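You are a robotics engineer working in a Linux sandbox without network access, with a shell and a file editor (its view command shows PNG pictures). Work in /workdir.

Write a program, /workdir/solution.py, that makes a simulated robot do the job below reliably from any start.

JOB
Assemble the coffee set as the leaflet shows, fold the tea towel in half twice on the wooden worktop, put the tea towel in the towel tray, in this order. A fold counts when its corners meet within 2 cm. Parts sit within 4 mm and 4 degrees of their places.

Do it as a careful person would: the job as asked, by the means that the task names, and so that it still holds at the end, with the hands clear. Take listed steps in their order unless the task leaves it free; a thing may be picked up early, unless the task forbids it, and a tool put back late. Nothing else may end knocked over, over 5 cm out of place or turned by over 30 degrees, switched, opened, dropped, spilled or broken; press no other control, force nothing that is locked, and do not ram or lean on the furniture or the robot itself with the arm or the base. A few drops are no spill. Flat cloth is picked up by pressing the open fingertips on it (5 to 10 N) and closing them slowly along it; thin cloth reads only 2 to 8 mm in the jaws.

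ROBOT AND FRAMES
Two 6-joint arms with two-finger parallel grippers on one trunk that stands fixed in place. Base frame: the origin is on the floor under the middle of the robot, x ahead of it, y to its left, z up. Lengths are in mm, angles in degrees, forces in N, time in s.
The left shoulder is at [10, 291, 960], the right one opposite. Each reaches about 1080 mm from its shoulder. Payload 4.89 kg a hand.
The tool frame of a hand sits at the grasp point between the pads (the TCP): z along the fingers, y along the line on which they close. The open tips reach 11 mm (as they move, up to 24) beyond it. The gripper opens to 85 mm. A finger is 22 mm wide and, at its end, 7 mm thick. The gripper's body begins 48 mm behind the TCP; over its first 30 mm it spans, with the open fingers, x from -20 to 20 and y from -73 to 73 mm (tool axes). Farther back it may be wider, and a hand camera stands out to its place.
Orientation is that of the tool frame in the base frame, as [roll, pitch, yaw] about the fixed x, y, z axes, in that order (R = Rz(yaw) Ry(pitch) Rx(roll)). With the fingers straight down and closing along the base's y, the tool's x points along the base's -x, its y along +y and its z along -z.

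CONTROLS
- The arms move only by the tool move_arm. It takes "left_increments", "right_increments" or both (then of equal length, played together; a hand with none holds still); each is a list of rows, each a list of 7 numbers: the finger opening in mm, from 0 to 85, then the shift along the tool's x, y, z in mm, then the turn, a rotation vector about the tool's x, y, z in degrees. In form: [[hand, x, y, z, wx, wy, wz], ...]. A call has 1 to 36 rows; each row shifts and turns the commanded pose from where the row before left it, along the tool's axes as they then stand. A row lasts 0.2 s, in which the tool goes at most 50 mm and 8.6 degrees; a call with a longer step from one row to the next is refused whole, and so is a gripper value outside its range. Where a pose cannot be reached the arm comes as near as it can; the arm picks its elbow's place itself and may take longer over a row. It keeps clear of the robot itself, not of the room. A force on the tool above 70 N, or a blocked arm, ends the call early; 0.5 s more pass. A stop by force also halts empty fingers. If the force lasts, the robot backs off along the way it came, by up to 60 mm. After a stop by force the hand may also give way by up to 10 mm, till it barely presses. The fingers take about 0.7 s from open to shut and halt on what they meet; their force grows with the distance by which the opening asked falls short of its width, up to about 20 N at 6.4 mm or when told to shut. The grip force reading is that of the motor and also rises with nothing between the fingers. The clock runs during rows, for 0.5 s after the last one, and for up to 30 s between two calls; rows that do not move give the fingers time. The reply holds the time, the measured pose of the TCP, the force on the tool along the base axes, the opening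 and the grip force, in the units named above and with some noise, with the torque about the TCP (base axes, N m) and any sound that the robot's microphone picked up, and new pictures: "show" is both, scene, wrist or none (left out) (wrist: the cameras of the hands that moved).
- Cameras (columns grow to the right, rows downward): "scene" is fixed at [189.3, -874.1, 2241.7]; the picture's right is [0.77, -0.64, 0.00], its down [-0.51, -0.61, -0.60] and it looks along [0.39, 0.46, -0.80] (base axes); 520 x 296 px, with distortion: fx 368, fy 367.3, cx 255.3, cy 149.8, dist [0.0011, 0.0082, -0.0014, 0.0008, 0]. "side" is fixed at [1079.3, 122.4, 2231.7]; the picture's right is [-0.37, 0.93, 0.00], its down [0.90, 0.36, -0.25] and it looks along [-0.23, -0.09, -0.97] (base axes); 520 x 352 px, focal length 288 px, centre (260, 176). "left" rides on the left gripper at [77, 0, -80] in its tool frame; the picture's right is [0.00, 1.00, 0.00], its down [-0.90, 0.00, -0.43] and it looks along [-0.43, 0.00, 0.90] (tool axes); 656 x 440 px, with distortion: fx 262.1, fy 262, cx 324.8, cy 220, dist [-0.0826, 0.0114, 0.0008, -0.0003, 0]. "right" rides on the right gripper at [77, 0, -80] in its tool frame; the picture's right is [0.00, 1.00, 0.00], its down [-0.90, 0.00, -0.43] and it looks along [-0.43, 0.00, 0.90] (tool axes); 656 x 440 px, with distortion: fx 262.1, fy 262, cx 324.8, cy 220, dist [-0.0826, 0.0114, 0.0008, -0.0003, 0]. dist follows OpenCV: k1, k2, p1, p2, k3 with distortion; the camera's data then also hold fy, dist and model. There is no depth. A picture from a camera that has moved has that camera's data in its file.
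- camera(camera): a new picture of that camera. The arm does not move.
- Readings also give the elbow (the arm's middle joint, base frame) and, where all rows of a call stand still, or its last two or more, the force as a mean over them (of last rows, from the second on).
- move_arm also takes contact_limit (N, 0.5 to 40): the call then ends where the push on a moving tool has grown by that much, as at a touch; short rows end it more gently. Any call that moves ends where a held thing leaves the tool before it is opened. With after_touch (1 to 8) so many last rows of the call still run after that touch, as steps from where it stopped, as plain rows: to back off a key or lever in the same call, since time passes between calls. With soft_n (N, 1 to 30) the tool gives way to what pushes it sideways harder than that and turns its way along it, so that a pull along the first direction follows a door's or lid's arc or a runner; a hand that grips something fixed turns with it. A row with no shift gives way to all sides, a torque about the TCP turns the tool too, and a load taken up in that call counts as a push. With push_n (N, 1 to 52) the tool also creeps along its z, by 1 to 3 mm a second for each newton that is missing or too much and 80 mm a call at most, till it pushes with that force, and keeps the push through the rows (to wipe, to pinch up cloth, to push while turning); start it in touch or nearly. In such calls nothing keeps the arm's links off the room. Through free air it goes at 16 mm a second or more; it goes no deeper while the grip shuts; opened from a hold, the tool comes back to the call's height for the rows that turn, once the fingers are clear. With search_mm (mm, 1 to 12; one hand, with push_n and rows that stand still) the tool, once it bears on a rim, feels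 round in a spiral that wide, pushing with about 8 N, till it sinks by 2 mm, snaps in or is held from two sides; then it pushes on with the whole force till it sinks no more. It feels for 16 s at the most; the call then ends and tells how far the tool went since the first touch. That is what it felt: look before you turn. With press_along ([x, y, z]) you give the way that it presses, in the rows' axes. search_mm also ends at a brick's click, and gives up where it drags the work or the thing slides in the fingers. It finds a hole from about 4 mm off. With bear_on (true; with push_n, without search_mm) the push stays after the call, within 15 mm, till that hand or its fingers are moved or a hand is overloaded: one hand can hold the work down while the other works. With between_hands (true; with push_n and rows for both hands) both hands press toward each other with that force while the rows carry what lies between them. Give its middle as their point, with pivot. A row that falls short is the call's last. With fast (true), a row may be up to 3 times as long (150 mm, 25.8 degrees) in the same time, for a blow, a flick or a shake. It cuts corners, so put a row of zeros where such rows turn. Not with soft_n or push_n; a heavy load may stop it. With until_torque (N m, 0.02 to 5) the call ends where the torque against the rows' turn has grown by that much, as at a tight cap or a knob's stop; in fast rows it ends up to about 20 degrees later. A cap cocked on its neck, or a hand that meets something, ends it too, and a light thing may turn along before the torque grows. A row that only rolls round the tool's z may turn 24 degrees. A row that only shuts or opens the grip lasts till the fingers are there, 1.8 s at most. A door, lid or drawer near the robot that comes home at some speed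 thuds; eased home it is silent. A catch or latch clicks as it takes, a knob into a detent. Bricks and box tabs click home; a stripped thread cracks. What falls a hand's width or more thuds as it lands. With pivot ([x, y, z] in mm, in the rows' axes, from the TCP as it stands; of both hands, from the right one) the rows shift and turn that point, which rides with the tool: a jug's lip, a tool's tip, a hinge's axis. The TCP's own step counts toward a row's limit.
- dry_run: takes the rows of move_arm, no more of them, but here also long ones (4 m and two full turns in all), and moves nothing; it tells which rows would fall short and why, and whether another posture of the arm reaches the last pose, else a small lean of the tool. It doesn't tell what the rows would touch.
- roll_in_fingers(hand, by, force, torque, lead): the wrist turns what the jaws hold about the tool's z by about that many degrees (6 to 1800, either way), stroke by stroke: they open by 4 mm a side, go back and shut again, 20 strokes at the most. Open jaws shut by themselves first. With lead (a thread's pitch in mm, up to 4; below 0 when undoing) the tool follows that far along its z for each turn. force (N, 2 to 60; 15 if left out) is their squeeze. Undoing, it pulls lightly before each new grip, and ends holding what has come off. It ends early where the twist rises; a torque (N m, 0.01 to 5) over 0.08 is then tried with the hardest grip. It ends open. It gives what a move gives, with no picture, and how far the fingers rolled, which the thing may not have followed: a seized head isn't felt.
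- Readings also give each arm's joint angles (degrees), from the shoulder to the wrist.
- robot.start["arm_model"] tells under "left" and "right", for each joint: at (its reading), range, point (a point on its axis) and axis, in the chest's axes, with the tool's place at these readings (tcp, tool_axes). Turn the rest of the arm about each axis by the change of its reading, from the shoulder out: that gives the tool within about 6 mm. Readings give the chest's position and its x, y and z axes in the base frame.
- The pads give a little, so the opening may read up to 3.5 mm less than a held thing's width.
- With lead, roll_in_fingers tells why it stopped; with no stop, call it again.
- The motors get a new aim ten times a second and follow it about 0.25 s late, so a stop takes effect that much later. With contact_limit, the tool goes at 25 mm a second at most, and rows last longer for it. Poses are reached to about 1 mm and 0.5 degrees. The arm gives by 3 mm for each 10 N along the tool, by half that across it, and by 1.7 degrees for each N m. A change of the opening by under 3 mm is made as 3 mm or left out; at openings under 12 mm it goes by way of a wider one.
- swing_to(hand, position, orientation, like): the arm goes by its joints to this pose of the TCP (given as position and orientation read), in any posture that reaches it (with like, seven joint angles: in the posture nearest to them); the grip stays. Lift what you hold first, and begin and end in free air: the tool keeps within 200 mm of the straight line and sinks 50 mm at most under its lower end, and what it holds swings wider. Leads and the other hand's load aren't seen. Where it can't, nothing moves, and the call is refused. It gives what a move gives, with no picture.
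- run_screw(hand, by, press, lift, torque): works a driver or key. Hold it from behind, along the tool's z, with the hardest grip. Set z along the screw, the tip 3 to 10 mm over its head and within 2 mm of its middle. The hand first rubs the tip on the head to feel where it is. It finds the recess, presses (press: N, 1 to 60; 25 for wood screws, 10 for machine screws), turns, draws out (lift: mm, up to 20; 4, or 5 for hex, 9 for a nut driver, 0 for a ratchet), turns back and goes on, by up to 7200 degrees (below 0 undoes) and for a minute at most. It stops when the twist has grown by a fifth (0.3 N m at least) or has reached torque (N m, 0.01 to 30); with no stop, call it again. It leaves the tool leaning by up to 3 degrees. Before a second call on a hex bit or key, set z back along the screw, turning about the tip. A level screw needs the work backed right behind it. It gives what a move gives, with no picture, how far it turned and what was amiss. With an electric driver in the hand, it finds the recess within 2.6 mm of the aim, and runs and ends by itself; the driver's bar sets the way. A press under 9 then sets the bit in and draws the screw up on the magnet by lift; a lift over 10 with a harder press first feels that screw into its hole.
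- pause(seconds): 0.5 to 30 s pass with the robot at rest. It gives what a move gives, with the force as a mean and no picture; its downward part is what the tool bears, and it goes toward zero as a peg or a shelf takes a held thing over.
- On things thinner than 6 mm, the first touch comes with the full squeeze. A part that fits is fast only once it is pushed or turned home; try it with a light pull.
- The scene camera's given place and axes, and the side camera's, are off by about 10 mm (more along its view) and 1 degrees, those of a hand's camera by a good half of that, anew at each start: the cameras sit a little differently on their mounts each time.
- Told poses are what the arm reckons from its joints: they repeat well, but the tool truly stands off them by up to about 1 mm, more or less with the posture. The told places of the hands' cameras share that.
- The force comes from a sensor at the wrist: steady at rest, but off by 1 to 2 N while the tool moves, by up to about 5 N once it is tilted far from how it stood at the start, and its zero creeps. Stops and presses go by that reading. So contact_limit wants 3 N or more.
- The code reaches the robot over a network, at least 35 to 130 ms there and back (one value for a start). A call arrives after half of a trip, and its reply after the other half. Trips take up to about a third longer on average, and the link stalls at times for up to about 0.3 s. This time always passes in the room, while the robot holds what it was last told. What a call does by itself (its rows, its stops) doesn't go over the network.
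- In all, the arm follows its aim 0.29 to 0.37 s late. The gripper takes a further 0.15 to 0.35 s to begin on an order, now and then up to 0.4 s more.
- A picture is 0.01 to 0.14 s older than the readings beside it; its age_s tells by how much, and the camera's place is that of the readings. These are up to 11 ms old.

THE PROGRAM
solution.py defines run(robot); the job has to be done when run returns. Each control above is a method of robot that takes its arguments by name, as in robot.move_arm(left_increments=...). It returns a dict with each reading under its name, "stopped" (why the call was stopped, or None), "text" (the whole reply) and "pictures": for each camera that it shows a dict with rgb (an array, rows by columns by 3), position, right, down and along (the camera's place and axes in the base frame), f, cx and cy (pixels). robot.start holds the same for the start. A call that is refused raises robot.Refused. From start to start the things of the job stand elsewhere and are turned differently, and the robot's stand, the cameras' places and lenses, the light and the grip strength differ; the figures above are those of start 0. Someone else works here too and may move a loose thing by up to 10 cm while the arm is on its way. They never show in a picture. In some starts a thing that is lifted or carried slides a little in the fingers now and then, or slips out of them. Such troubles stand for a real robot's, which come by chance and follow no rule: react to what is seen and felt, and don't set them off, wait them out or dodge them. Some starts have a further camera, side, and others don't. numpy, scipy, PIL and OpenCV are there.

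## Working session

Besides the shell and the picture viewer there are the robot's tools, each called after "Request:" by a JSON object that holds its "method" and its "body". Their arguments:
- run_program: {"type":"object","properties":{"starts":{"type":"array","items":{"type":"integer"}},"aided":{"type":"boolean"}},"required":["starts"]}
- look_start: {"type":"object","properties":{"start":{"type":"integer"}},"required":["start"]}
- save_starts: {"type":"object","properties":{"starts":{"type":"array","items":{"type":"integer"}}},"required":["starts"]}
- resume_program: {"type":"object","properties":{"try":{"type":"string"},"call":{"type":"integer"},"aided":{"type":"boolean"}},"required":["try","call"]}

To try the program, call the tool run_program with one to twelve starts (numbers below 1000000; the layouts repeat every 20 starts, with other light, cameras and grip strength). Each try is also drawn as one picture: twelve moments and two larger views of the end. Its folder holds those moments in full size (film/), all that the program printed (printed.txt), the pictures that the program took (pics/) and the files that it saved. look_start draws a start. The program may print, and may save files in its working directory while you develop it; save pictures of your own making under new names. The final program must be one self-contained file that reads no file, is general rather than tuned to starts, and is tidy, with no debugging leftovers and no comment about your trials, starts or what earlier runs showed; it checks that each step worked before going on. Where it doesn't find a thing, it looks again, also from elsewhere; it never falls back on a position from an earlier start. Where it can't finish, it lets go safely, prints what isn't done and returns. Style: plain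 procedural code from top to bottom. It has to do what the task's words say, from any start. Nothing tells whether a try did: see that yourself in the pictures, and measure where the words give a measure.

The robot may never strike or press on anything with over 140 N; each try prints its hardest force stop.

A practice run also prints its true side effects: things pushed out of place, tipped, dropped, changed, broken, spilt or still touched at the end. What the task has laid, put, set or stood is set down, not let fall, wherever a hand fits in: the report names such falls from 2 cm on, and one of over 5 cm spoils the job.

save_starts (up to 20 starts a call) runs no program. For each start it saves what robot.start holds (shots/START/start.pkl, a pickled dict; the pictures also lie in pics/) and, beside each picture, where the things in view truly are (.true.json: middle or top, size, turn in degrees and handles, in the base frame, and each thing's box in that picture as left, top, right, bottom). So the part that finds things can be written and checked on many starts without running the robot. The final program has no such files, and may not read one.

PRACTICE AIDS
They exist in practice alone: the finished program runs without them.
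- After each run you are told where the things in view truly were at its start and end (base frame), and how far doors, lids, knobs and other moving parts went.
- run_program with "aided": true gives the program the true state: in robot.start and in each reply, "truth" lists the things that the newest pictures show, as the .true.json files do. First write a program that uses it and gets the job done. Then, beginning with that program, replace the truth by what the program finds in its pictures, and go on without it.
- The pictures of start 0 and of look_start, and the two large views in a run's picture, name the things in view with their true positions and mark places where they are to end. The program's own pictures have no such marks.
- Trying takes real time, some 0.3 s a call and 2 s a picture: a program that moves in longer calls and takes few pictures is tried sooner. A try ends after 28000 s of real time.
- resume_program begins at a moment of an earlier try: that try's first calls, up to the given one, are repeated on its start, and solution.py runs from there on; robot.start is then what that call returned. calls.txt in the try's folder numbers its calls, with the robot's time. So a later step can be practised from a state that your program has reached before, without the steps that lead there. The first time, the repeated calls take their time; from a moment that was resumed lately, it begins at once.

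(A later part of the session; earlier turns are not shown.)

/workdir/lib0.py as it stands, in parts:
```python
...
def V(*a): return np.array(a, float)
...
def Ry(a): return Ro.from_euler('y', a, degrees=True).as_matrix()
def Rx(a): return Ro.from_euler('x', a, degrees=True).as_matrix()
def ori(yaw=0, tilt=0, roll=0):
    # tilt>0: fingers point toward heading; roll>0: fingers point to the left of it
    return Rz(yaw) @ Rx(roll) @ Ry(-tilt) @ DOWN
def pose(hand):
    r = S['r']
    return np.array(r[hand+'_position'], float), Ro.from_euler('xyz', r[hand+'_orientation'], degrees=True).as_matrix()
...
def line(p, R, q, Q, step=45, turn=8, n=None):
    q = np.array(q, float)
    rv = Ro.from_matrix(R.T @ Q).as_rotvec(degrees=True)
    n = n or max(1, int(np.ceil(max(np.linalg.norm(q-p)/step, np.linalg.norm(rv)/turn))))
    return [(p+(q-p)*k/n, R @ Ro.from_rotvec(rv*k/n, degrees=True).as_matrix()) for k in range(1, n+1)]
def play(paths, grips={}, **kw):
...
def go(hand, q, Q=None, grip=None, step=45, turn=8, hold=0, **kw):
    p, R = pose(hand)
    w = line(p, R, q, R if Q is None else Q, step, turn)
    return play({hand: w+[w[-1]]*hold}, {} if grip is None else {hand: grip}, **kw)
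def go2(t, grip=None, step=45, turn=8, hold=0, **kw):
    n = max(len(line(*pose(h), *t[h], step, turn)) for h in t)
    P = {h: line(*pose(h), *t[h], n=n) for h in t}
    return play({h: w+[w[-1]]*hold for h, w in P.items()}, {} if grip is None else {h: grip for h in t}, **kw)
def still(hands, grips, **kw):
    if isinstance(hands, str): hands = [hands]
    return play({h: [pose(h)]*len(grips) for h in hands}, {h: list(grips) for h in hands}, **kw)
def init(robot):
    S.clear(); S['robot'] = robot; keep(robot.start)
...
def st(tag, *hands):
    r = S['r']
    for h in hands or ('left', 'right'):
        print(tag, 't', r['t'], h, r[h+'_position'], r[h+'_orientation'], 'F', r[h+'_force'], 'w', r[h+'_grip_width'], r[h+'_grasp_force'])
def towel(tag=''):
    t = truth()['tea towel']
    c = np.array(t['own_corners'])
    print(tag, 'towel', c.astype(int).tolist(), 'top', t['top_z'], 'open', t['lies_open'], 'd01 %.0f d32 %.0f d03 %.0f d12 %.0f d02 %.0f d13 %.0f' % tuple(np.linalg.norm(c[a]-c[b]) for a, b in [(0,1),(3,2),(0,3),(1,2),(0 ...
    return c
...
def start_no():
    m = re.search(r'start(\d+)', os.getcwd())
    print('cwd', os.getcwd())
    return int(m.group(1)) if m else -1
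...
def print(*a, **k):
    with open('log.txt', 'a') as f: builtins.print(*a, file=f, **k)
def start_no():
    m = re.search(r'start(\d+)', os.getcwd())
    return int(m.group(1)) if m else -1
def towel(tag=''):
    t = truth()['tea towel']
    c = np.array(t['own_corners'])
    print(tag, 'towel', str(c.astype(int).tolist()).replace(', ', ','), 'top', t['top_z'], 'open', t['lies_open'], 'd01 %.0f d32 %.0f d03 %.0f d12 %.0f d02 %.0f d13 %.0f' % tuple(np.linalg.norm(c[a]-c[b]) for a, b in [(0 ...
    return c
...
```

View /workdir/tmp/a.png

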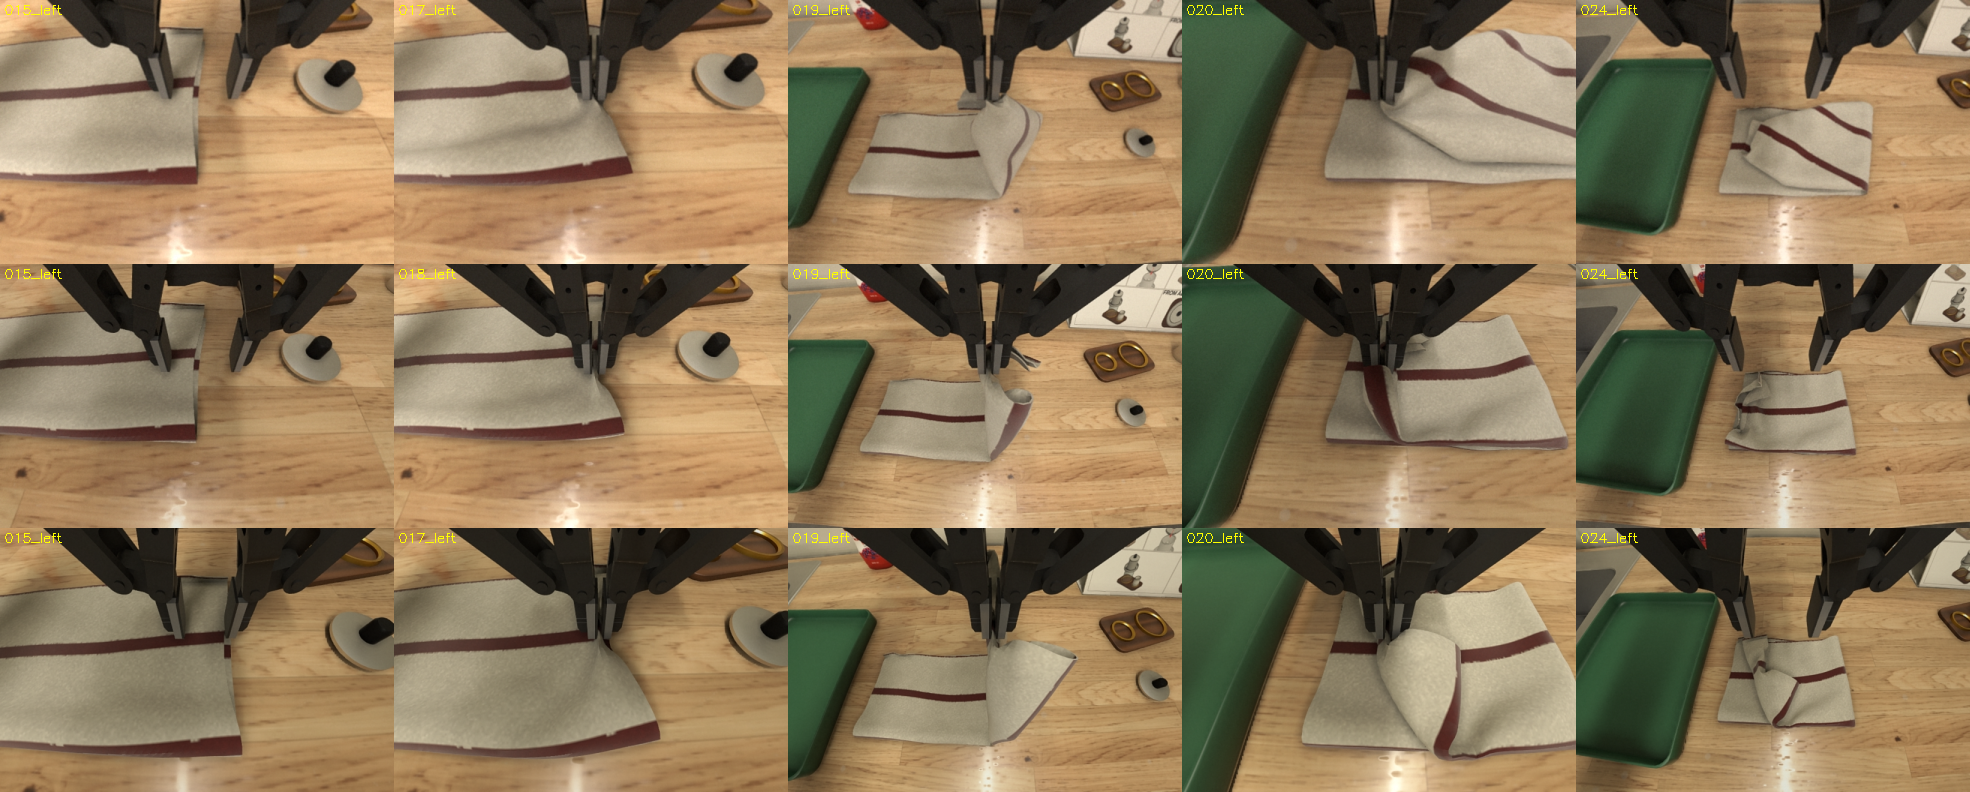

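```bash
cd /workdir; cat >> lib0.py <<'EOF'
def pinch(H, opening, push=7, show='none', n=8):
    still(H, [opening]*3, push_n=push)
    g = list(np.linspace(opening, 0, n+1))[1:] + [0]*4
    P = {}
    for h in H:
        p, R = pose(h)
        P[h] = [(p + R[:,0]*0.15*(-1)**k, R) for k in range(len(g))]
    r = play(P, {h: g for h in H}, push_n=push, show=show); st('pinch', *H)
    return r
def fold1(depth=22, opening=36, inset=16, far=772, dy=0):
    c = towel()
    H = ('left', 'right')
    Q = {'left': ori(90), 'right': ori(-90)}
    dx = depth - opening/2
    a = {'right': c[0]+V(dx, inset, 0), 'left': c[3]+V(dx, -inset, 0)}
    go2({h: (a[h]+V(0,0,150), Q[h]) for h in H}, grip=opening)
    go2({h: (a[h]+V(0,0,28), Q[h]) for h in H})
    pinch(H, opening)
    a = {h: pose(h)[0] for h in H}
    D = far - (c[1,0]+c[2,0])/2 + 20
    play({h: line(a[h], Q[h], a[h]+V(0,0,25), Q[h], 15) + line(a[h]+V(0,0,25), Q[h], a[h]+V(D,dy,30), Q[h], 25) for h in H}, show='wrist'); c = towel('drag')
    a = {h: pose(h)[0]*V(1,1,0)+V(0,0,911) for h in H}
    b = {'right': c[1]+V(-30, inset, 0), 'left': c[2]+V(-19, -inset, 0)}
    def arc(h, s, hi=105):
        t = np.pi*s
        m = (a[h]+b[h])/2; e = (b[h]-a[h])/2
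        return (m - e*np.cos(t) + V(0,0,30+hi*np.sin(t)), Q[h])
    play({h: [arc(h, s) for s in np.linspace(0.12, 0.98, 18)] for h in H})
    still(H, [30])
    go2({h: (pose(h)[0]+V(15,0,100), Q[h]) for h in H}, step=20)
EOF
cat > body.py <<'EOF'
def run(robot):
    init(robot)
    v = (start_no()//20) % 8
    hands, sg, d2, o2, tA, tB, roll = [(2, 1, 32, 48, 20, 3, 0), (2, 1, 38, 52, 20, 3, 0), (2, -1, 32, 48, 20, 3, 0), (2, 1, 32, 44, 12, -3, 15),
        (2, -1, 36, 44, 25, 8, 0), (1, 1, 32, 48, 0, 0, 80), (1, 1, 40, 56, 0, 0, 80), (2, 1, 28, 44, 20, 3, 0)][v]
    print('variant', v, hands, sg, d2, o2, tA, tB, roll)
    fold1(dy=-15 if sg < 0 else 0)
    go2({'left': (V(740,100,1100), ori()), 'right': (V(560,-230,1100), ori())}, grip=o2, show='wrist'); c = towel('fold1')
    ends = [(c[0]+c[1])/2, (c[2]+c[3])/2][::sg]
    H = ['left', 'right'][:hands]
    gx = {'left': 18 if hands == 2 else 65, 'right': 128}
    def Qf(h, r=0):
        return Rx(-r*sg) @ (ori(0, tA) if h == 'right' else Ry(-tB) @ ori(170*0+180) if hands == 2 else ori())
    def tip(h, p, r=0):
        Q = Qf(h, r)
        return p - Q[:,2]*24, Q
    a = {h: V(ends[0][0]-gx[h], ends[0][1]+sg*(d2-o2/2), 911) for h in H}
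    if hands == 2:
        go('left', V(760, 200, 1100), ori(90))
        go('left', *tip('left', a['left']+V(0,0,110)))
        go('right', *tip('right', a['right']+V(0,0,110)))
    else:
        go('left', *tip('left', a['left']+V(0,0,110)))
    go2({h: tip(h, a[h]+V(0,0,9)) for h in H}, show='both'); st('above2')
    pinch(H, o2, show='wrist'); c = towel('pinch2')
    end = [(c[0]+c[1])/2, (c[2]+c[3])/2][::sg][1]
    b = {h: V(end[0]-gx[h], end[1]-sg*(d2+2), 917) for h in H}
    def arc(h, s, hi=150):
        t = np.pi*s
        m = (a[h]+b[h])/2; e = (b[h]-a[h])/2
        r = roll*s if hands == 2 else np.interp(s, [0.2, 0.65, 0.8, 1], [0, roll, roll, 25])
        return tip(h, m - e*np.cos(t) + V(0,0,8+hi*np.sin(t)), r)
    play({h: [arc(h, s) for s in np.linspace(0.02, 0.5, 16)] for h in H}, show='both'); towel('top2'); st('top2', *H)
    play({h: [arc(h, s) for s in np.linspace(0.52, 0.98, 22)] for h in H}, show='wrist'); towel('down2'); st('down2', *H)
    still(H, [36], show='wrist')
    go2({h: (pose(h)[0]+V(0,15*sg,100), pose(h)[1]) for h in H}, step=20, show='wrist'); c = towel('fold2')
    go('right', V(560,-230,1100), ori(), show='none')
    go('left', V(740,100+100*sg,1100), ori(90))
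    go('left', V(700,100+100*sg,1060), ori(), grip=85, show='wrist'); c = towel('fold2')
EOF
cat lib0.py body.py > solution.py
```

```text
(no output)
```

Request:
{"method": "run_program", "body": {"starts": [15,35,55,75,95,115,135,155], "aided": true}}

```text
start 15: the program crashed; ended at 40 s after 16 calls; force stops 0; side effects: none; picture: runs/006_start15/film.png
truly, at the start (base frame, mm): serving board middle [884.0, -240.0, 916.0], turned 105.0 degrees; tasting glass middle [661.0, -336.0, 945.0], turned 40.0 degrees; filter saucer middle [879.0, -547.0, 919.0], turned -64.0 degrees; filter chamber middle [902.0, -427.0, 936.0], turned -100.0 degrees; filter press middle [779.0, -416.0, 930.0], turned -161.0 degrees; filter lid middle [757.0, -214.0, 923.0], turned 54.0 degrees; milk pot middle [671.0, -425.0, 932.0], turned 17.0 degrees; tea towel middle [870.0, 101.0, 911.0], its own corners [[712.0, -104.0, 911.0], [1013.0, -107.0, 911.0], [1022.0, 296.0, 911.0], [721.0, 298.0, 911.0]], 100% lying open; wooden worktop top [890.0, -9.0, 910.0], turned -90.0 degrees; towel tray top [777.0, 450.0, 914.0], turned -93.0 degrees; towel tray middle [777.0, 450.0, 925.0], turned -93.0 degrees
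truly, at the end (base frame, mm): serving board middle [884.0, -240.0, 916.0], turned 105.0 degrees; tasting glass middle [661.0, -336.0, 945.0], turned 40.0 degrees; filter saucer middle [879.0, -547.0, 919.0], turned -64.0 degrees; filter chamber middle [902.0, -427.0, 936.0], turned -100.0 degrees; filter press middle [779.0, -416.0, 930.0], turned -161.0 degrees; filter lid middle [757.0, -214.0, 923.0], turned 54.0 degrees; milk pot middle [671.0, -425.0, 932.0], turned 17.0 degrees; tea towel middle [702.0, 104.0, 913.0], its own corners [[773.0, -101.0, 920.0], [767.0, -102.0, 911.0], [772.0, 301.0, 911.0], [766.0, 299.0, 921.0]], 52% lying open; wooden worktop top [890.0, -9.0, 910.0], turned -90.0 degrees; towel tray top [777.0, 450.0, 914.0], turned -93.0 degrees; top sink unit drawer middle [822.0, -154.0, 777.0], slid to 0.0 (shut 0.0, open 475.0); second sink unit drawer middle [822.0, -154.0, 633.0], slid to 0.0 (shut 0.0, open 475.0)
truly, parts that move: top sink unit drawer slides from 0 (shut) to 475 (open) mm: 0 at the start, 0 to 0 on the way, 0 at the end; second sink unit drawer slides from 0 (shut) to 475 (open) mm: 0 at the start, 0 to 0 on the way, 0 at the end
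Traceback (most recent call last):
  File "solution.py", line 168, in run
    play({h: [arc(h, s) for s in np.linspace(0.02, 0.5, 16)] for h in H}, show='both'); towel('top2'); st('top2', *H)
    ~~~~^^^^^^^^^^^^^^^^^^^^^^^^^^^^^^^^^^^^^^^^^^^^^^^^^^^^^^^^^^^^^^^^^^^^^^^^^^^^^^
  File "solution.py", line 52, in play
    r = keep(S['robot'].move_arm(**args, **k))
             ~~~~~~~~~~~~~~~~~~~^^^^^^^^^^^^^
Refused: row 1 steps farther than a row can; nothing moved

start 35: the program crashed; ended at 42 s after 16 calls; force stops 0; side effects: none; picture: runs/006_start35/film.png
truly, at the start (base frame, mm): serving board middle [884.0, -240.0, 916.0], turned 105.0 degrees; tasting glass middle [661.0, -336.0, 945.0], turned 40.0 degrees; filter saucer middle [879.0, -547.0, 919.0], turned -64.0 degrees; filter chamber middle [902.0, -427.0, 936.0], turned -100.0 degrees; filter press middle [779.0, -416.0, 930.0], turned -161.0 degrees; filter lid middle [757.0, -214.0, 923.0], turned 54.0 degrees; milk pot middle [671.0, -425.0, 932.0], turned 17.0 degrees; tea towel middle [870.0, 101.0, 911.0], its own corners [[712.0, -104.0, 911.0], [1013.0, -107.0, 911.0], [1022.0, 296.0, 911.0], [721.0, 298.0, 911.0]], 100% lying open; wooden worktop top [890.0, -9.0, 910.0], turned -90.0 degrees; towel tray top [777.0, 450.0, 914.0], turned -93.0 degrees
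truly, at the end (base frame, mm): serving board middle [884.0, -240.0, 916.0], turned 105.0 degrees; tasting glass middle [661.0, -336.0, 945.0], turned 40.0 degrees; filter saucer middle [879.0, -547.0, 919.0], turned -64.0 degrees; filter chamber middle [902.0, -427.0, 936.0], turned -100.0 degrees; filter press middle [779.0, -416.0, 930.0], turned -161.0 degrees; filter lid middle [757.0, -214.0, 923.0], turned 54.0 degrees; milk pot middle [671.0, -425.0, 932.0], turned 17.0 degrees; tea towel middle [705.0, 101.0, 913.0], its own corners [[774.0, -106.0, 920.0], [767.0, -106.0, 911.0], [778.0, 297.0, 911.0], [771.0, 295.0, 921.0]], 51% lying open; wooden worktop top [890.0, -9.0, 910.0], turned -90.0 degrees; towel tray top [777.0, 450.0, 914.0], turned -93.0 degrees; top sink unit drawer middle [822.0, -154.0, 777.0], slid to 0.0 (shut 0.0, open 475.0); second sink unit drawer middle [822.0, -154.0, 633.0], slid to 0.0 (shut 0.0, open 475.0)
truly, parts that move: top sink unit drawer slides from 0 (shut) to 475 (open) mm: 0 at the start, 0 to 0 on the way, 0 at the end; second sink unit drawer slides from 0 (shut) to 475 (open) mm: 0 at the start, 0 to 0 on the way, 0 at the end
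Traceback (most recent call last):
  File "solution.py", line 168, in run
    play({h: [arc(h, s) for s in np.linspace(0.02, 0.5, 16)] for h in H}, show='both'); towel('top2'); st('top2', *H)
    ~~~~^^^^^^^^^^^^^^^^^^^^^^^^^^^^^^^^^^^^^^^^^^^^^^^^^^^^^^^^^^^^^^^^^^^^^^^^^^^^^^
  File "solution.py", line 52, in play
    r = keep(S['robot'].move_arm(**args, **k))
             ~~~~~~~~~~~~~~~~~~~^^^^^^^^^^^^^
Refused: row 1 steps farther than a row can; nothing moved

start 55: the program crashed; ended at 43 s after 16 calls; force stops 0; side effects: none; picture: runs/006_start55/film.png
truly, at the start (base frame, mm): serving board middle [884.0, -240.0, 916.0], turned 105.0 degrees; tasting glass middle [661.0, -336.0, 945.0], turned 40.0 degrees; filter saucer middle [879.0, -547.0, 919.0], turned -64.0 degrees; filter chamber middle [902.0, -427.0, 936.0], turned -100.0 degrees; filter press middle [779.0, -416.0, 930.0], turned -161.0 degrees; filter lid middle [757.0, -214.0, 923.0], turned 54.0 degrees; milk pot middle [671.0, -425.0, 932.0], turned 17.0 degrees; tea towel middle [870.0, 101.0, 911.0], its own corners [[712.0, -104.0, 911.0], [1013.0, -107.0, 911.0], [1022.0, 296.0, 911.0], [721.0, 298.0, 911.0]], 100% lying open; wooden worktop top [890.0, -9.0, 910.0], turned -90.0 degrees; towel tray top [777.0, 450.0, 914.0], turned -93.0 degrees
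truly, at the end (base frame, mm): serving board middle [884.0, -240.0, 916.0], turned 105.0 degrees; tasting glass middle [661.0, -336.0, 945.0], turned 40.0 degrees; filter saucer middle [879.0, -547.0, 919.0], turned -64.0 degrees; filter chamber middle [902.0, -427.0, 936.0], turned -100.0 degrees; filter press middle [779.0, -416.0, 930.0], turned -161.0 degrees; filter lid middle [757.0, -214.0, 923.0], turned 54.0 degrees; milk pot middle [671.0, -425.0, 932.0], turned 17.0 degrees; tea towel middle [702.0, 90.0, 913.0], its own corners [[775.0, -115.0, 920.0], [767.0, -116.0, 911.0], [773.0, 287.0, 911.0], [765.0, 285.0, 922.0]], 52% lying open; wooden worktop top [890.0, -9.0, 910.0], turned -90.0 degrees; towel tray top [777.0, 450.0, 914.0], turned -93.0 degrees; towel tray middle [777.0, 450.0, 925.0], turned -93.0 degrees; washing-up liquid middle [1120.0, 380.0, 1022.0], turned -90.0 degrees
truly, parts that move: top sink unit drawer slides from 0 (shut) to 475 (open) mm: 0 at the start, 0 to 0 on the way, 0 at the end; second sink unit drawer slides from 0 (shut) to 475 (open) mm: 0 at the start, 0 to 0 on the way, 0 at the end
Traceback (most recent call last):
  File "solution.py", line 168, in run
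    play({h: [arc(h, s) for s in np.linspace(0.02, 0.5, 16)] for h in H}, show='both'); towel('top2'); st('top2', *H)
    ~~~~^^^^^^^^^^^^^^^^^^^^^^^^^^^^^^^^^^^^^^^^^^^^^^^^^^^^^^^^^^^^^^^^^^^^^^^^^^^^^^
  File "solution.py", line 52, in play
    r = keep(S['robot'].move_arm(**args, **k))
             ~~~~~~~~~~~~~~~~~~~^^^^^^^^^^^^^
Refused: row 1 steps farther than a row can; nothing moved

start 75: the program crashed; ended at 45 s after 16 calls; force stops 0; side effects: none; picture: runs/006_start75/film.png
truly, at the start (base frame, mm): serving board middle [884.0, -240.0, 916.0], turned 105.0 degrees; tasting glass middle [661.0, -336.0, 945.0], turned 40.0 degrees; filter saucer middle [879.0, -547.0, 919.0], turned -64.0 degrees; filter chamber middle [902.0, -427.0, 936.0], turned -100.0 degrees; filter press middle [779.0, -416.0, 930.0], turned -161.0 degrees; filter lid middle [757.0, -214.0, 923.0], turned 54.0 degrees; milk pot middle [671.0, -425.0, 932.0], turned 17.0 degrees; tea towel middle [870.0, 101.0, 911.0], its own corners [[712.0, -104.0, 911.0], [1013.0, -107.0, 911.0], [1022.0, 296.0, 911.0], [721.0, 298.0, 911.0]], 100% lying open; wooden worktop top [890.0, -9.0, 910.0], turned -90.0 degrees; towel tray top [777.0, 450.0, 914.0], turned -93.0 degrees
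truly, at the end (base frame, mm): serving board middle [884.0, -240.0, 916.0], turned 105.0 degrees; tasting glass middle [661.0, -336.0, 945.0], turned 40.0 degrees; filter saucer middle [879.0, -547.0, 919.0], turned -64.0 degrees; filter chamber middle [902.0, -427.0, 936.0], turned -100.0 degrees; filter press middle [779.0, -416.0, 930.0], turned -161.0 degrees; filter lid middle [757.0, -214.0, 923.0], turned 54.0 degrees; milk pot middle [671.0, -425.0, 932.0], turned 17.0 degrees; tea towel middle [706.0, 102.0, 913.0], its own corners [[777.0, -104.0, 920.0], [765.0, -106.0, 911.0], [780.0, 296.0, 911.0], [773.0, 296.0, 921.0]], 51% lying open; wooden worktop top [890.0, -9.0, 910.0], turned -90.0 degrees; towel tray top [777.0, 450.0, 914.0], turned -93.0 degrees; top sink unit drawer middle [822.0, -154.0, 777.0], slid to 0.0 (shut 0.0, open 475.0); second sink unit drawer middle [822.0, -154.0, 633.0], slid to 0.0 (shut 0.0, open 475.0)
truly, parts that move: top sink unit drawer slides from 0 (shut) to 475 (open) mm: 0 at the start, 0 to 0 on the way, 0 at the end; second sink unit drawer slides from 0 (shut) to 475 (open) mm: 0 at the start, 0 to 0 on the way, 0 at the end
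Traceback (most recent call last):
  File "solution.py", line 168, in run
    play({h: [arc(h, s) for s in np.linspace(0.02, 0.5, 16)] for h in H}, show='both'); towel('top2'); st('top2', *H)
    ~~~~^^^^^^^^^^^^^^^^^^^^^^^^^^^^^^^^^^^^^^^^^^^^^^^^^^^^^^^^^^^^^^^^^^^^^^^^^^^^^^
  File "solution.py", line 52, in play
    r = keep(S['robot'].move_arm(**args, **k))
             ~~~~~~~~~~~~~~~~~~~^^^^^^^^^^^^^
Refused: row 1 steps farther than a row can; nothing moved

start 95: the program crashed; ended at 45 s after 16 calls; force stops 0; side effects: none; picture: runs/006_start95/film.png
truly, at the start (base frame, mm): serving board middle [884.0, -240.0, 916.0], turned 105.0 degrees; tasting glass middle [661.0, -336.0, 945.0], turned 40.0 degrees; filter saucer middle [879.0, -547.0, 919.0], turned -64.0 degrees; filter chamber middle [902.0, -427.0, 936.0], turned -100.0 degrees; filter press middle [779.0, -416.0, 930.0], turned -161.0 degrees; filter lid middle [757.0, -214.0, 923.0], turned 54.0 degrees; milk pot middle [671.0, -425.0, 932.0], turned 17.0 degrees; tea towel middle [870.0, 101.0, 911.0], its own corners [[712.0, -104.0, 911.0], [1013.0, -107.0, 911.0], [1022.0, 296.0, 911.0], [721.0, 298.0, 911.0]], 100% lying open; wooden worktop top [890.0, -9.0, 910.0], turned -90.0 degrees; towel tray top [777.0, 450.0, 914.0], turned -93.0 degrees; towel tray middle [777.0, 450.0, 925.0], turned -93.0 degrees
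truly, at the end (base frame, mm): serving board middle [884.0, -240.0, 916.0], turned 105.0 degrees; tasting glass middle [661.0, -336.0, 945.0], turned 40.0 degrees; filter saucer middle [879.0, -547.0, 919.0], turned -64.0 degrees; filter chamber middle [902.0, -427.0, 936.0], turned -100.0 degrees; filter press middle [779.0, -416.0, 930.0], turned -161.0 degrees; filter lid middle [757.0, -214.0, 923.0], turned 54.0 degrees; milk pot middle [671.0, -425.0, 932.0], turned 17.0 degrees; tea towel middle [706.0, 86.0, 913.0], its own corners [[775.0, -121.0, 920.0], [766.0, -121.0, 911.0], [779.0, 282.0, 911.0], [776.0, 280.0, 921.0]], 52% lying open; wooden worktop top [890.0, -9.0, 910.0], turned -90.0 degrees; towel tray top [777.0, 450.0, 914.0], turned -93.0 degrees; towel tray middle [777.0, 450.0, 925.0], turned -93.0 degrees; washing-up liquid middle [1120.0, 380.0, 1022.0], turned -90.0 degrees
truly, parts that move: top sink unit drawer slides from 0 (shut) to 475 (open) mm: 0 at the start, 0 to 0 on the way, 0 at the end; second sink unit drawer slides from 0 (shut) to 475 (open) mm: 0 at the start, 0 to 0 on the way, 0 at the end
Traceback (most recent call last):
  File "solution.py", line 168, in run
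    play({h: [arc(h, s) for s in np.linspace(0.02, 0.5, 16)] for h in H}, show='both'); towel('top2'); st('top2', *H)
    ~~~~^^^^^^^^^^^^^^^^^^^^^^^^^^^^^^^^^^^^^^^^^^^^^^^^^^^^^^^^^^^^^^^^^^^^^^^^^^^^^^
  File "solution.py", line 52, in play
    r = keep(S['robot'].move_arm(**args, **k))
             ~~~~~~~~~~~~~~~~~~~^^^^^^^^^^^^^
Refused: row 1 steps farther than a row can; nothing moved

start 115: the program ran to its end; ended at 66 s after 20 calls; force stops 0; side effects: none; picture: runs/006_start115/film.png
truly, at the start (base frame, mm): serving board middle [884.0, -240.0, 916.0], turned 105.0 degrees; tasting glass middle [661.0, -336.0, 945.0], turned 40.0 degrees; filter saucer middle [879.0, -547.0, 919.0], turned -64.0 degrees; filter chamber middle [902.0, -427.0, 936.0], turned -100.0 degrees; filter press middle [779.0, -416.0, 930.0], turned -161.0 degrees; filter lid middle [757.0, -214.0, 923.0], turned 54.0 degrees; milk pot middle [671.0, -425.0, 932.0], turned 17.0 degrees; tea towel middle [870.0, 101.0, 911.0], its own corners [[712.0, -104.0, 911.0], [1013.0, -107.0, 911.0], [1022.0, 296.0, 911.0], [721.0, 298.0, 911.0]], 100% lying open; wooden worktop top [890.0, -9.0, 910.0], turned -90.0 degrees; towel tray top [777.0, 450.0, 914.0], turned -93.0 degrees
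truly, at the end (base frame, mm): serving board middle [884.0, -240.0, 916.0], turned 105.0 degrees; tasting glass middle [661.0, -336.0, 945.0], turned 40.0 degrees; filter saucer middle [879.0, -547.0, 919.0], turned -64.0 degrees; filter chamber middle [902.0, -427.0, 936.0], turned -100.0 degrees; filter press middle [779.0, -416.0, 930.0], turned -161.0 degrees; filter lid middle [757.0, -214.0, 923.0], turned 54.0 degrees; milk pot middle [671.0, -425.0, 932.0], turned 17.0 degrees; tea towel middle [707.0, 170.0, 916.0], its own corners [[721.0, 286.0, 914.0], [794.0, 105.0, 917.0], [770.0, 286.0, 911.0], [765.0, 281.0, 922.0]], 30% lying open; wooden worktop top [890.0, -9.0, 910.0], turned -90.0 degrees; towel tray top [777.0, 450.0, 914.0], turned -93.0 degrees; towel tray middle [777.0, 450.0, 925.0], turned -93.0 degrees; top sink unit drawer middle [822.0, -154.0, 777.0], slid to 0.0 (shut 0.0, open 475.0)
truly, parts that move: top sink unit drawer slides from 0 (shut) to 475 (open) mm: 0 at the start, 0 to 0 on the way, 0 at the end; second sink unit drawer slides from 0 (shut) to 475 (open) mm: 0 at the start, 0 to 0 on the way, 0 at the end

start 135: the program ran to its end; ended at 62 s after 20 calls; force stops 0; side effects: none; picture: runs/006_start135/film.png
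truly, at the start (base frame, mm): serving board middle [884.0, -240.0, 916.0], turned 105.0 degrees; tasting glass middle [661.0, -336.0, 945.0], turned 40.0 degrees; filter saucer middle [879.0, -547.0, 919.0], turned -64.0 degrees; filter chamber middle [902.0, -427.0, 936.0], turned -100.0 degrees; filter press middle [779.0, -416.0, 930.0], turned -161.0 degrees; filter lid middle [757.0, -214.0, 923.0], turned 54.0 degrees; milk pot middle [671.0, -425.0, 932.0], turned 17.0 degrees; tea towel middle [870.0, 101.0, 911.0], its own corners [[712.0, -104.0, 911.0], [1013.0, -107.0, 911.0], [1022.0, 296.0, 911.0], [721.0, 298.0, 911.0]], 100% lying open; wooden worktop top [890.0, -9.0, 910.0], turned -90.0 degrees; towel tray top [777.0, 450.0, 914.0], turned -93.0 degrees
truly, at the end (base frame, mm): serving board middle [884.0, -240.0, 916.0], turned 105.0 degrees; tasting glass middle [661.0, -336.0, 945.0], turned 40.0 degrees; filter saucer middle [879.0, -547.0, 919.0], turned -64.0 degrees; filter chamber middle [902.0, -427.0, 936.0], turned -100.0 degrees; filter press middle [779.0, -416.0, 930.0], turned -161.0 degrees; filter lid middle [757.0, -214.0, 923.0], turned 54.0 degrees; milk pot middle [671.0, -425.0, 932.0], turned 17.0 degrees; tea towel middle [705.0, 175.0, 917.0], its own corners [[757.0, 209.0, 955.0], [749.0, 205.0, 950.0], [781.0, 275.0, 911.0], [776.0, 273.0, 922.0]], 26% lying open; wooden worktop top [890.0, -9.0, 910.0], turned -90.0 degrees; towel tray top [777.0, 450.0, 914.0], turned -93.0 degrees; towel tray middle [777.0, 450.0, 925.0], turned -93.0 degrees; top sink unit drawer middle [822.0, -154.0, 777.0], slid to 0.0 (shut 0.0, open 475.0)
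truly, parts that move: top sink unit drawer slides from 0 (shut) to 475 (open) mm: 0 at the start, 0 to 0 on the way, 0 at the end; second sink unit drawer slides from 0 (shut) to 475 (open) mm: 0 at the start, 0 to 0 on the way, 0 at the end

start 155: the program crashed; ended at 56 s after 16 calls; force stops 0; side effects: none; picture: runs/006_start155/film.png
truly, at the start (base frame, mm): serving board middle [884.0, -240.0, 916.0], turned 105.0 degrees; tasting glass middle [661.0, -336.0, 945.0], turned 40.0 degrees; filter saucer middle [879.0, -547.0, 919.0], turned -64.0 degrees; filter chamber middle [902.0, -427.0, 936.0], turned -100.0 degrees; filter press middle [779.0, -416.0, 930.0], turned -161.0 degrees; filter lid middle [757.0, -214.0, 923.0], turned 54.0 degrees; milk pot middle [671.0, -425.0, 932.0], turned 17.0 degrees; tea towel middle [870.0, 101.0, 911.0], its own corners [[712.0, -104.0, 911.0], [1013.0, -107.0, 911.0], [1022.0, 296.0, 911.0], [721.0, 298.0, 911.0]], 100% lying open; wooden worktop top [890.0, -9.0, 910.0], turned -90.0 degrees; towel tray top [777.0, 450.0, 914.0], turned -93.0 degrees
truly, at the end (base frame, mm): serving board middle [884.0, -240.0, 916.0], turned 105.0 degrees; tasting glass middle [661.0, -336.0, 945.0], turned 40.0 degrees; filter saucer middle [879.0, -547.0, 919.0], turned -64.0 degrees; filter chamber middle [902.0, -427.0, 936.0], turned -100.0 degrees; filter press middle [779.0, -416.0, 930.0], turned -161.0 degrees; filter lid middle [757.0, -214.0, 923.0], turned 54.0 degrees; milk pot middle [671.0, -425.0, 932.0], turned 17.0 degrees; tea towel middle [703.0, 103.0, 913.0], its own corners [[771.0, -104.0, 920.0], [768.0, -103.0, 911.0], [775.0, 299.0, 911.0], [762.0,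 289.0, 925.0]], 51% lying open; wooden worktop top [890.0, -9.0, 910.0], turned -90.0 degrees; towel tray top [777.0, 450.0, 914.0], turned -93.0 degrees; top sink unit drawer middle [822.0, -154.0, 777.0], slid to 0.0 (shut 0.0, open 475.0); second sink unit drawer middle [822.0, -154.0, 633.0], slid to 0.0 (shut 0.0, open 475.0)
truly, parts that move: top sink unit drawer slides from 0 (shut) to 475 (open) mm: 0 at the start, 0 to 0 on the way, 0 at the end; second sink unit drawer slides from 0 (shut) to 475 (open) mm: 0 at the start, 0 to 0 on the way, 0 at the end
Traceback (most recent call last):
  File "solution.py", line 168, in run
    play({h: [arc(h, s) for s in np.linspace(0.02, 0.5, 16)] for h in H}, show='both'); towel('top2'); st('top2', *H)
    ~~~~^^^^^^^^^^^^^^^^^^^^^^^^^^^^^^^^^^^^^^^^^^^^^^^^^^^^^^^^^^^^^^^^^^^^^^^^^^^^^^
  File "solution.py", line 52, in play
    r = keep(S['robot'].move_arm(**args, **k))
             ~~~~~~~~~~~~~~~~~~~^^^^^^^^^^^^^
Refused: row 1 steps farther than a row can; nothing moved
```

```bash
cd /workdir; for s in 15 35 55 75 95 115 135 155; do R=runs/006_start$s; echo $R $(date -r $R/log.txt +%T); grep -E "variant|fold|end|pinch t|stopped" $R/log.txt | sed 's/\[[^[]*\] \[[^[]*\] F \[[^[]*\]//' | uniq; done
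```

```text
runs/006_start15 00:59:31
variant 0 2 1 32 48 20 3 0
pinch t 11.1 left  w 1.9 34.9
pinch t 11.1 right  w 1.9 35.1
fold1 towel [[773,-101,920],[767,-102,911],[772,301,911],[766,299,921]] top 925.0 open 0.52 d01 11 d32 12 d03 400 d12 403 d02 402 d13 401
pinch t 39.6 left  w 0.0 27.7
pinch t 39.6 right  w 0.0 25.0
runs/006_start35 01:00:00
variant 1 2 1 38 52 20 3 0
pinch t 14.4 left  w 2.8 8.3
pinch t 14.4 right  w 2.3 9.9
fold1 towel [[774,-106,920],[767,-106,911],[778,297,911],[771,295,921]] top 925.0 open 0.51 d01 11 d32 12 d03 401 d12 403 d02 403 d13 401
pinch t 41.9 left  w 0.0 23.9
pinch t 41.9 right  w 0.0 24.5
runs/006_start55 01:00:11
variant 2 2 -1 32 48 20 3 0
pinch t 15.0 left  w 3.2 5.3
pinch t 15.0 right  w 3.6 2.8
fold1 towel [[775,-115,920],[767,-116,911],[773,287,911],[765,285,922]] top 925.0 open 0.52 d01 12 d32 14 d03 400 d12 403 d02 402 d13 401
stopped: stopped in row 6 (left hand): the arm was blocked (forearm on the other arm); the commanded pose is now the measured one
pinch t 43.3 left  w 11.6 0.1
pinch t 43.3 right  w 12.1 0.0
runs/006_start75 01:00:09
variant 3 2 1 32 44 12 -3 15
pinch t 16.9 left  w 1.9 40.3
pinch t 16.9 right  w 1.9 39.8
fold1 towel [[777,-104,920],[765,-106,911],[780,296,911],[773,296,921]] top 925.0 open 0.51 d01 15 d32 12 d03 400 d12 402 d02 400 d13 402
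pinch t 44.8 left  w 0.0 31.9
pinch t 44.8 right  w 0.0 32.2
runs/006_start95 01:00:56
variant 4 2 -1 36 44 25 8 0
pinch t 15.4 left  w 2.2 35.1
pinch t 15.4 right  w 3.3 5.0
fold1 towel [[775,-121,920],[766,-121,911],[779,282,911],[776,280,921]] top 925.0 open 0.52 d01 13 d32 11 d03 401 d12 403 d02 403 d13 401
stopped: stopped in row 7 (left hand): the arm was blocked (forearm on the other arm); the commanded pose is now the measured one
pinch t 44.5 left  w 4.4 0.1
pinch t 44.5 right  w 5.5 0.0
runs/006_start115 01:02:58
variant 5 1 1 32 48 0 0 80
pinch t 16.5 left  w 2.2 33.9
pinch t 16.5 right  w 2.2 33.9
fold1 towel [[774,-98,920],[767,-99,911],[770,304,911],[764,300,923]] top 925.0 open 0.51 d01 11 d32 14 d03 398 d12 403 d02 402 d13 399
pinch t 45.6 left  w 6.8 15.3
fold2 towel [[721,286,914],[794,105,917],[770,286,911],[765,281,922]] top 945.0 open 0.3 d01 195 d32 13 d03 45 d12 183 d02 49 d13 178
runs/006_start135 01:03:03
variant 6 1 1 40 56 0 0 80
pinch t 14.2 left  w 4.3 4.7
pinch t 14.2 right  w 2.4 11.1
fold1 towel [[775,-106,920],[765,-107,911],[781,296,911],[775,295,921]] top 925.0 open 0.51 d01 13 d32 12 d03 401 d12 403 d02 402 d13 402
pinch t 42.7 left  w 6.9 4.5
fold2 towel [[757,209,955],[749,205,950],[781,275,911],[776,273,922]] top 955.0 open 0.26 d01 10 d32 12 d03 74 d12 86 d02 83 d13 78
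runs/006_start155 01:01:44
variant 7 2 1 28 44 20 3 0
pinch t 29.1 left  w 2.8 7.6
pinch t 29.1 right  w 2.1 44.7
fold1 towel [[771,-104,920],[768,-103,911],[775,299,911],[762,289,925]] top 925.0 open 0.51 d01 10 d32 22 d03 393 d12 402 d02 403 d13 392
pinch t 56.0 left  w 0.0 36.5
pinch t 56.0 right  w 0.0 36.2
```

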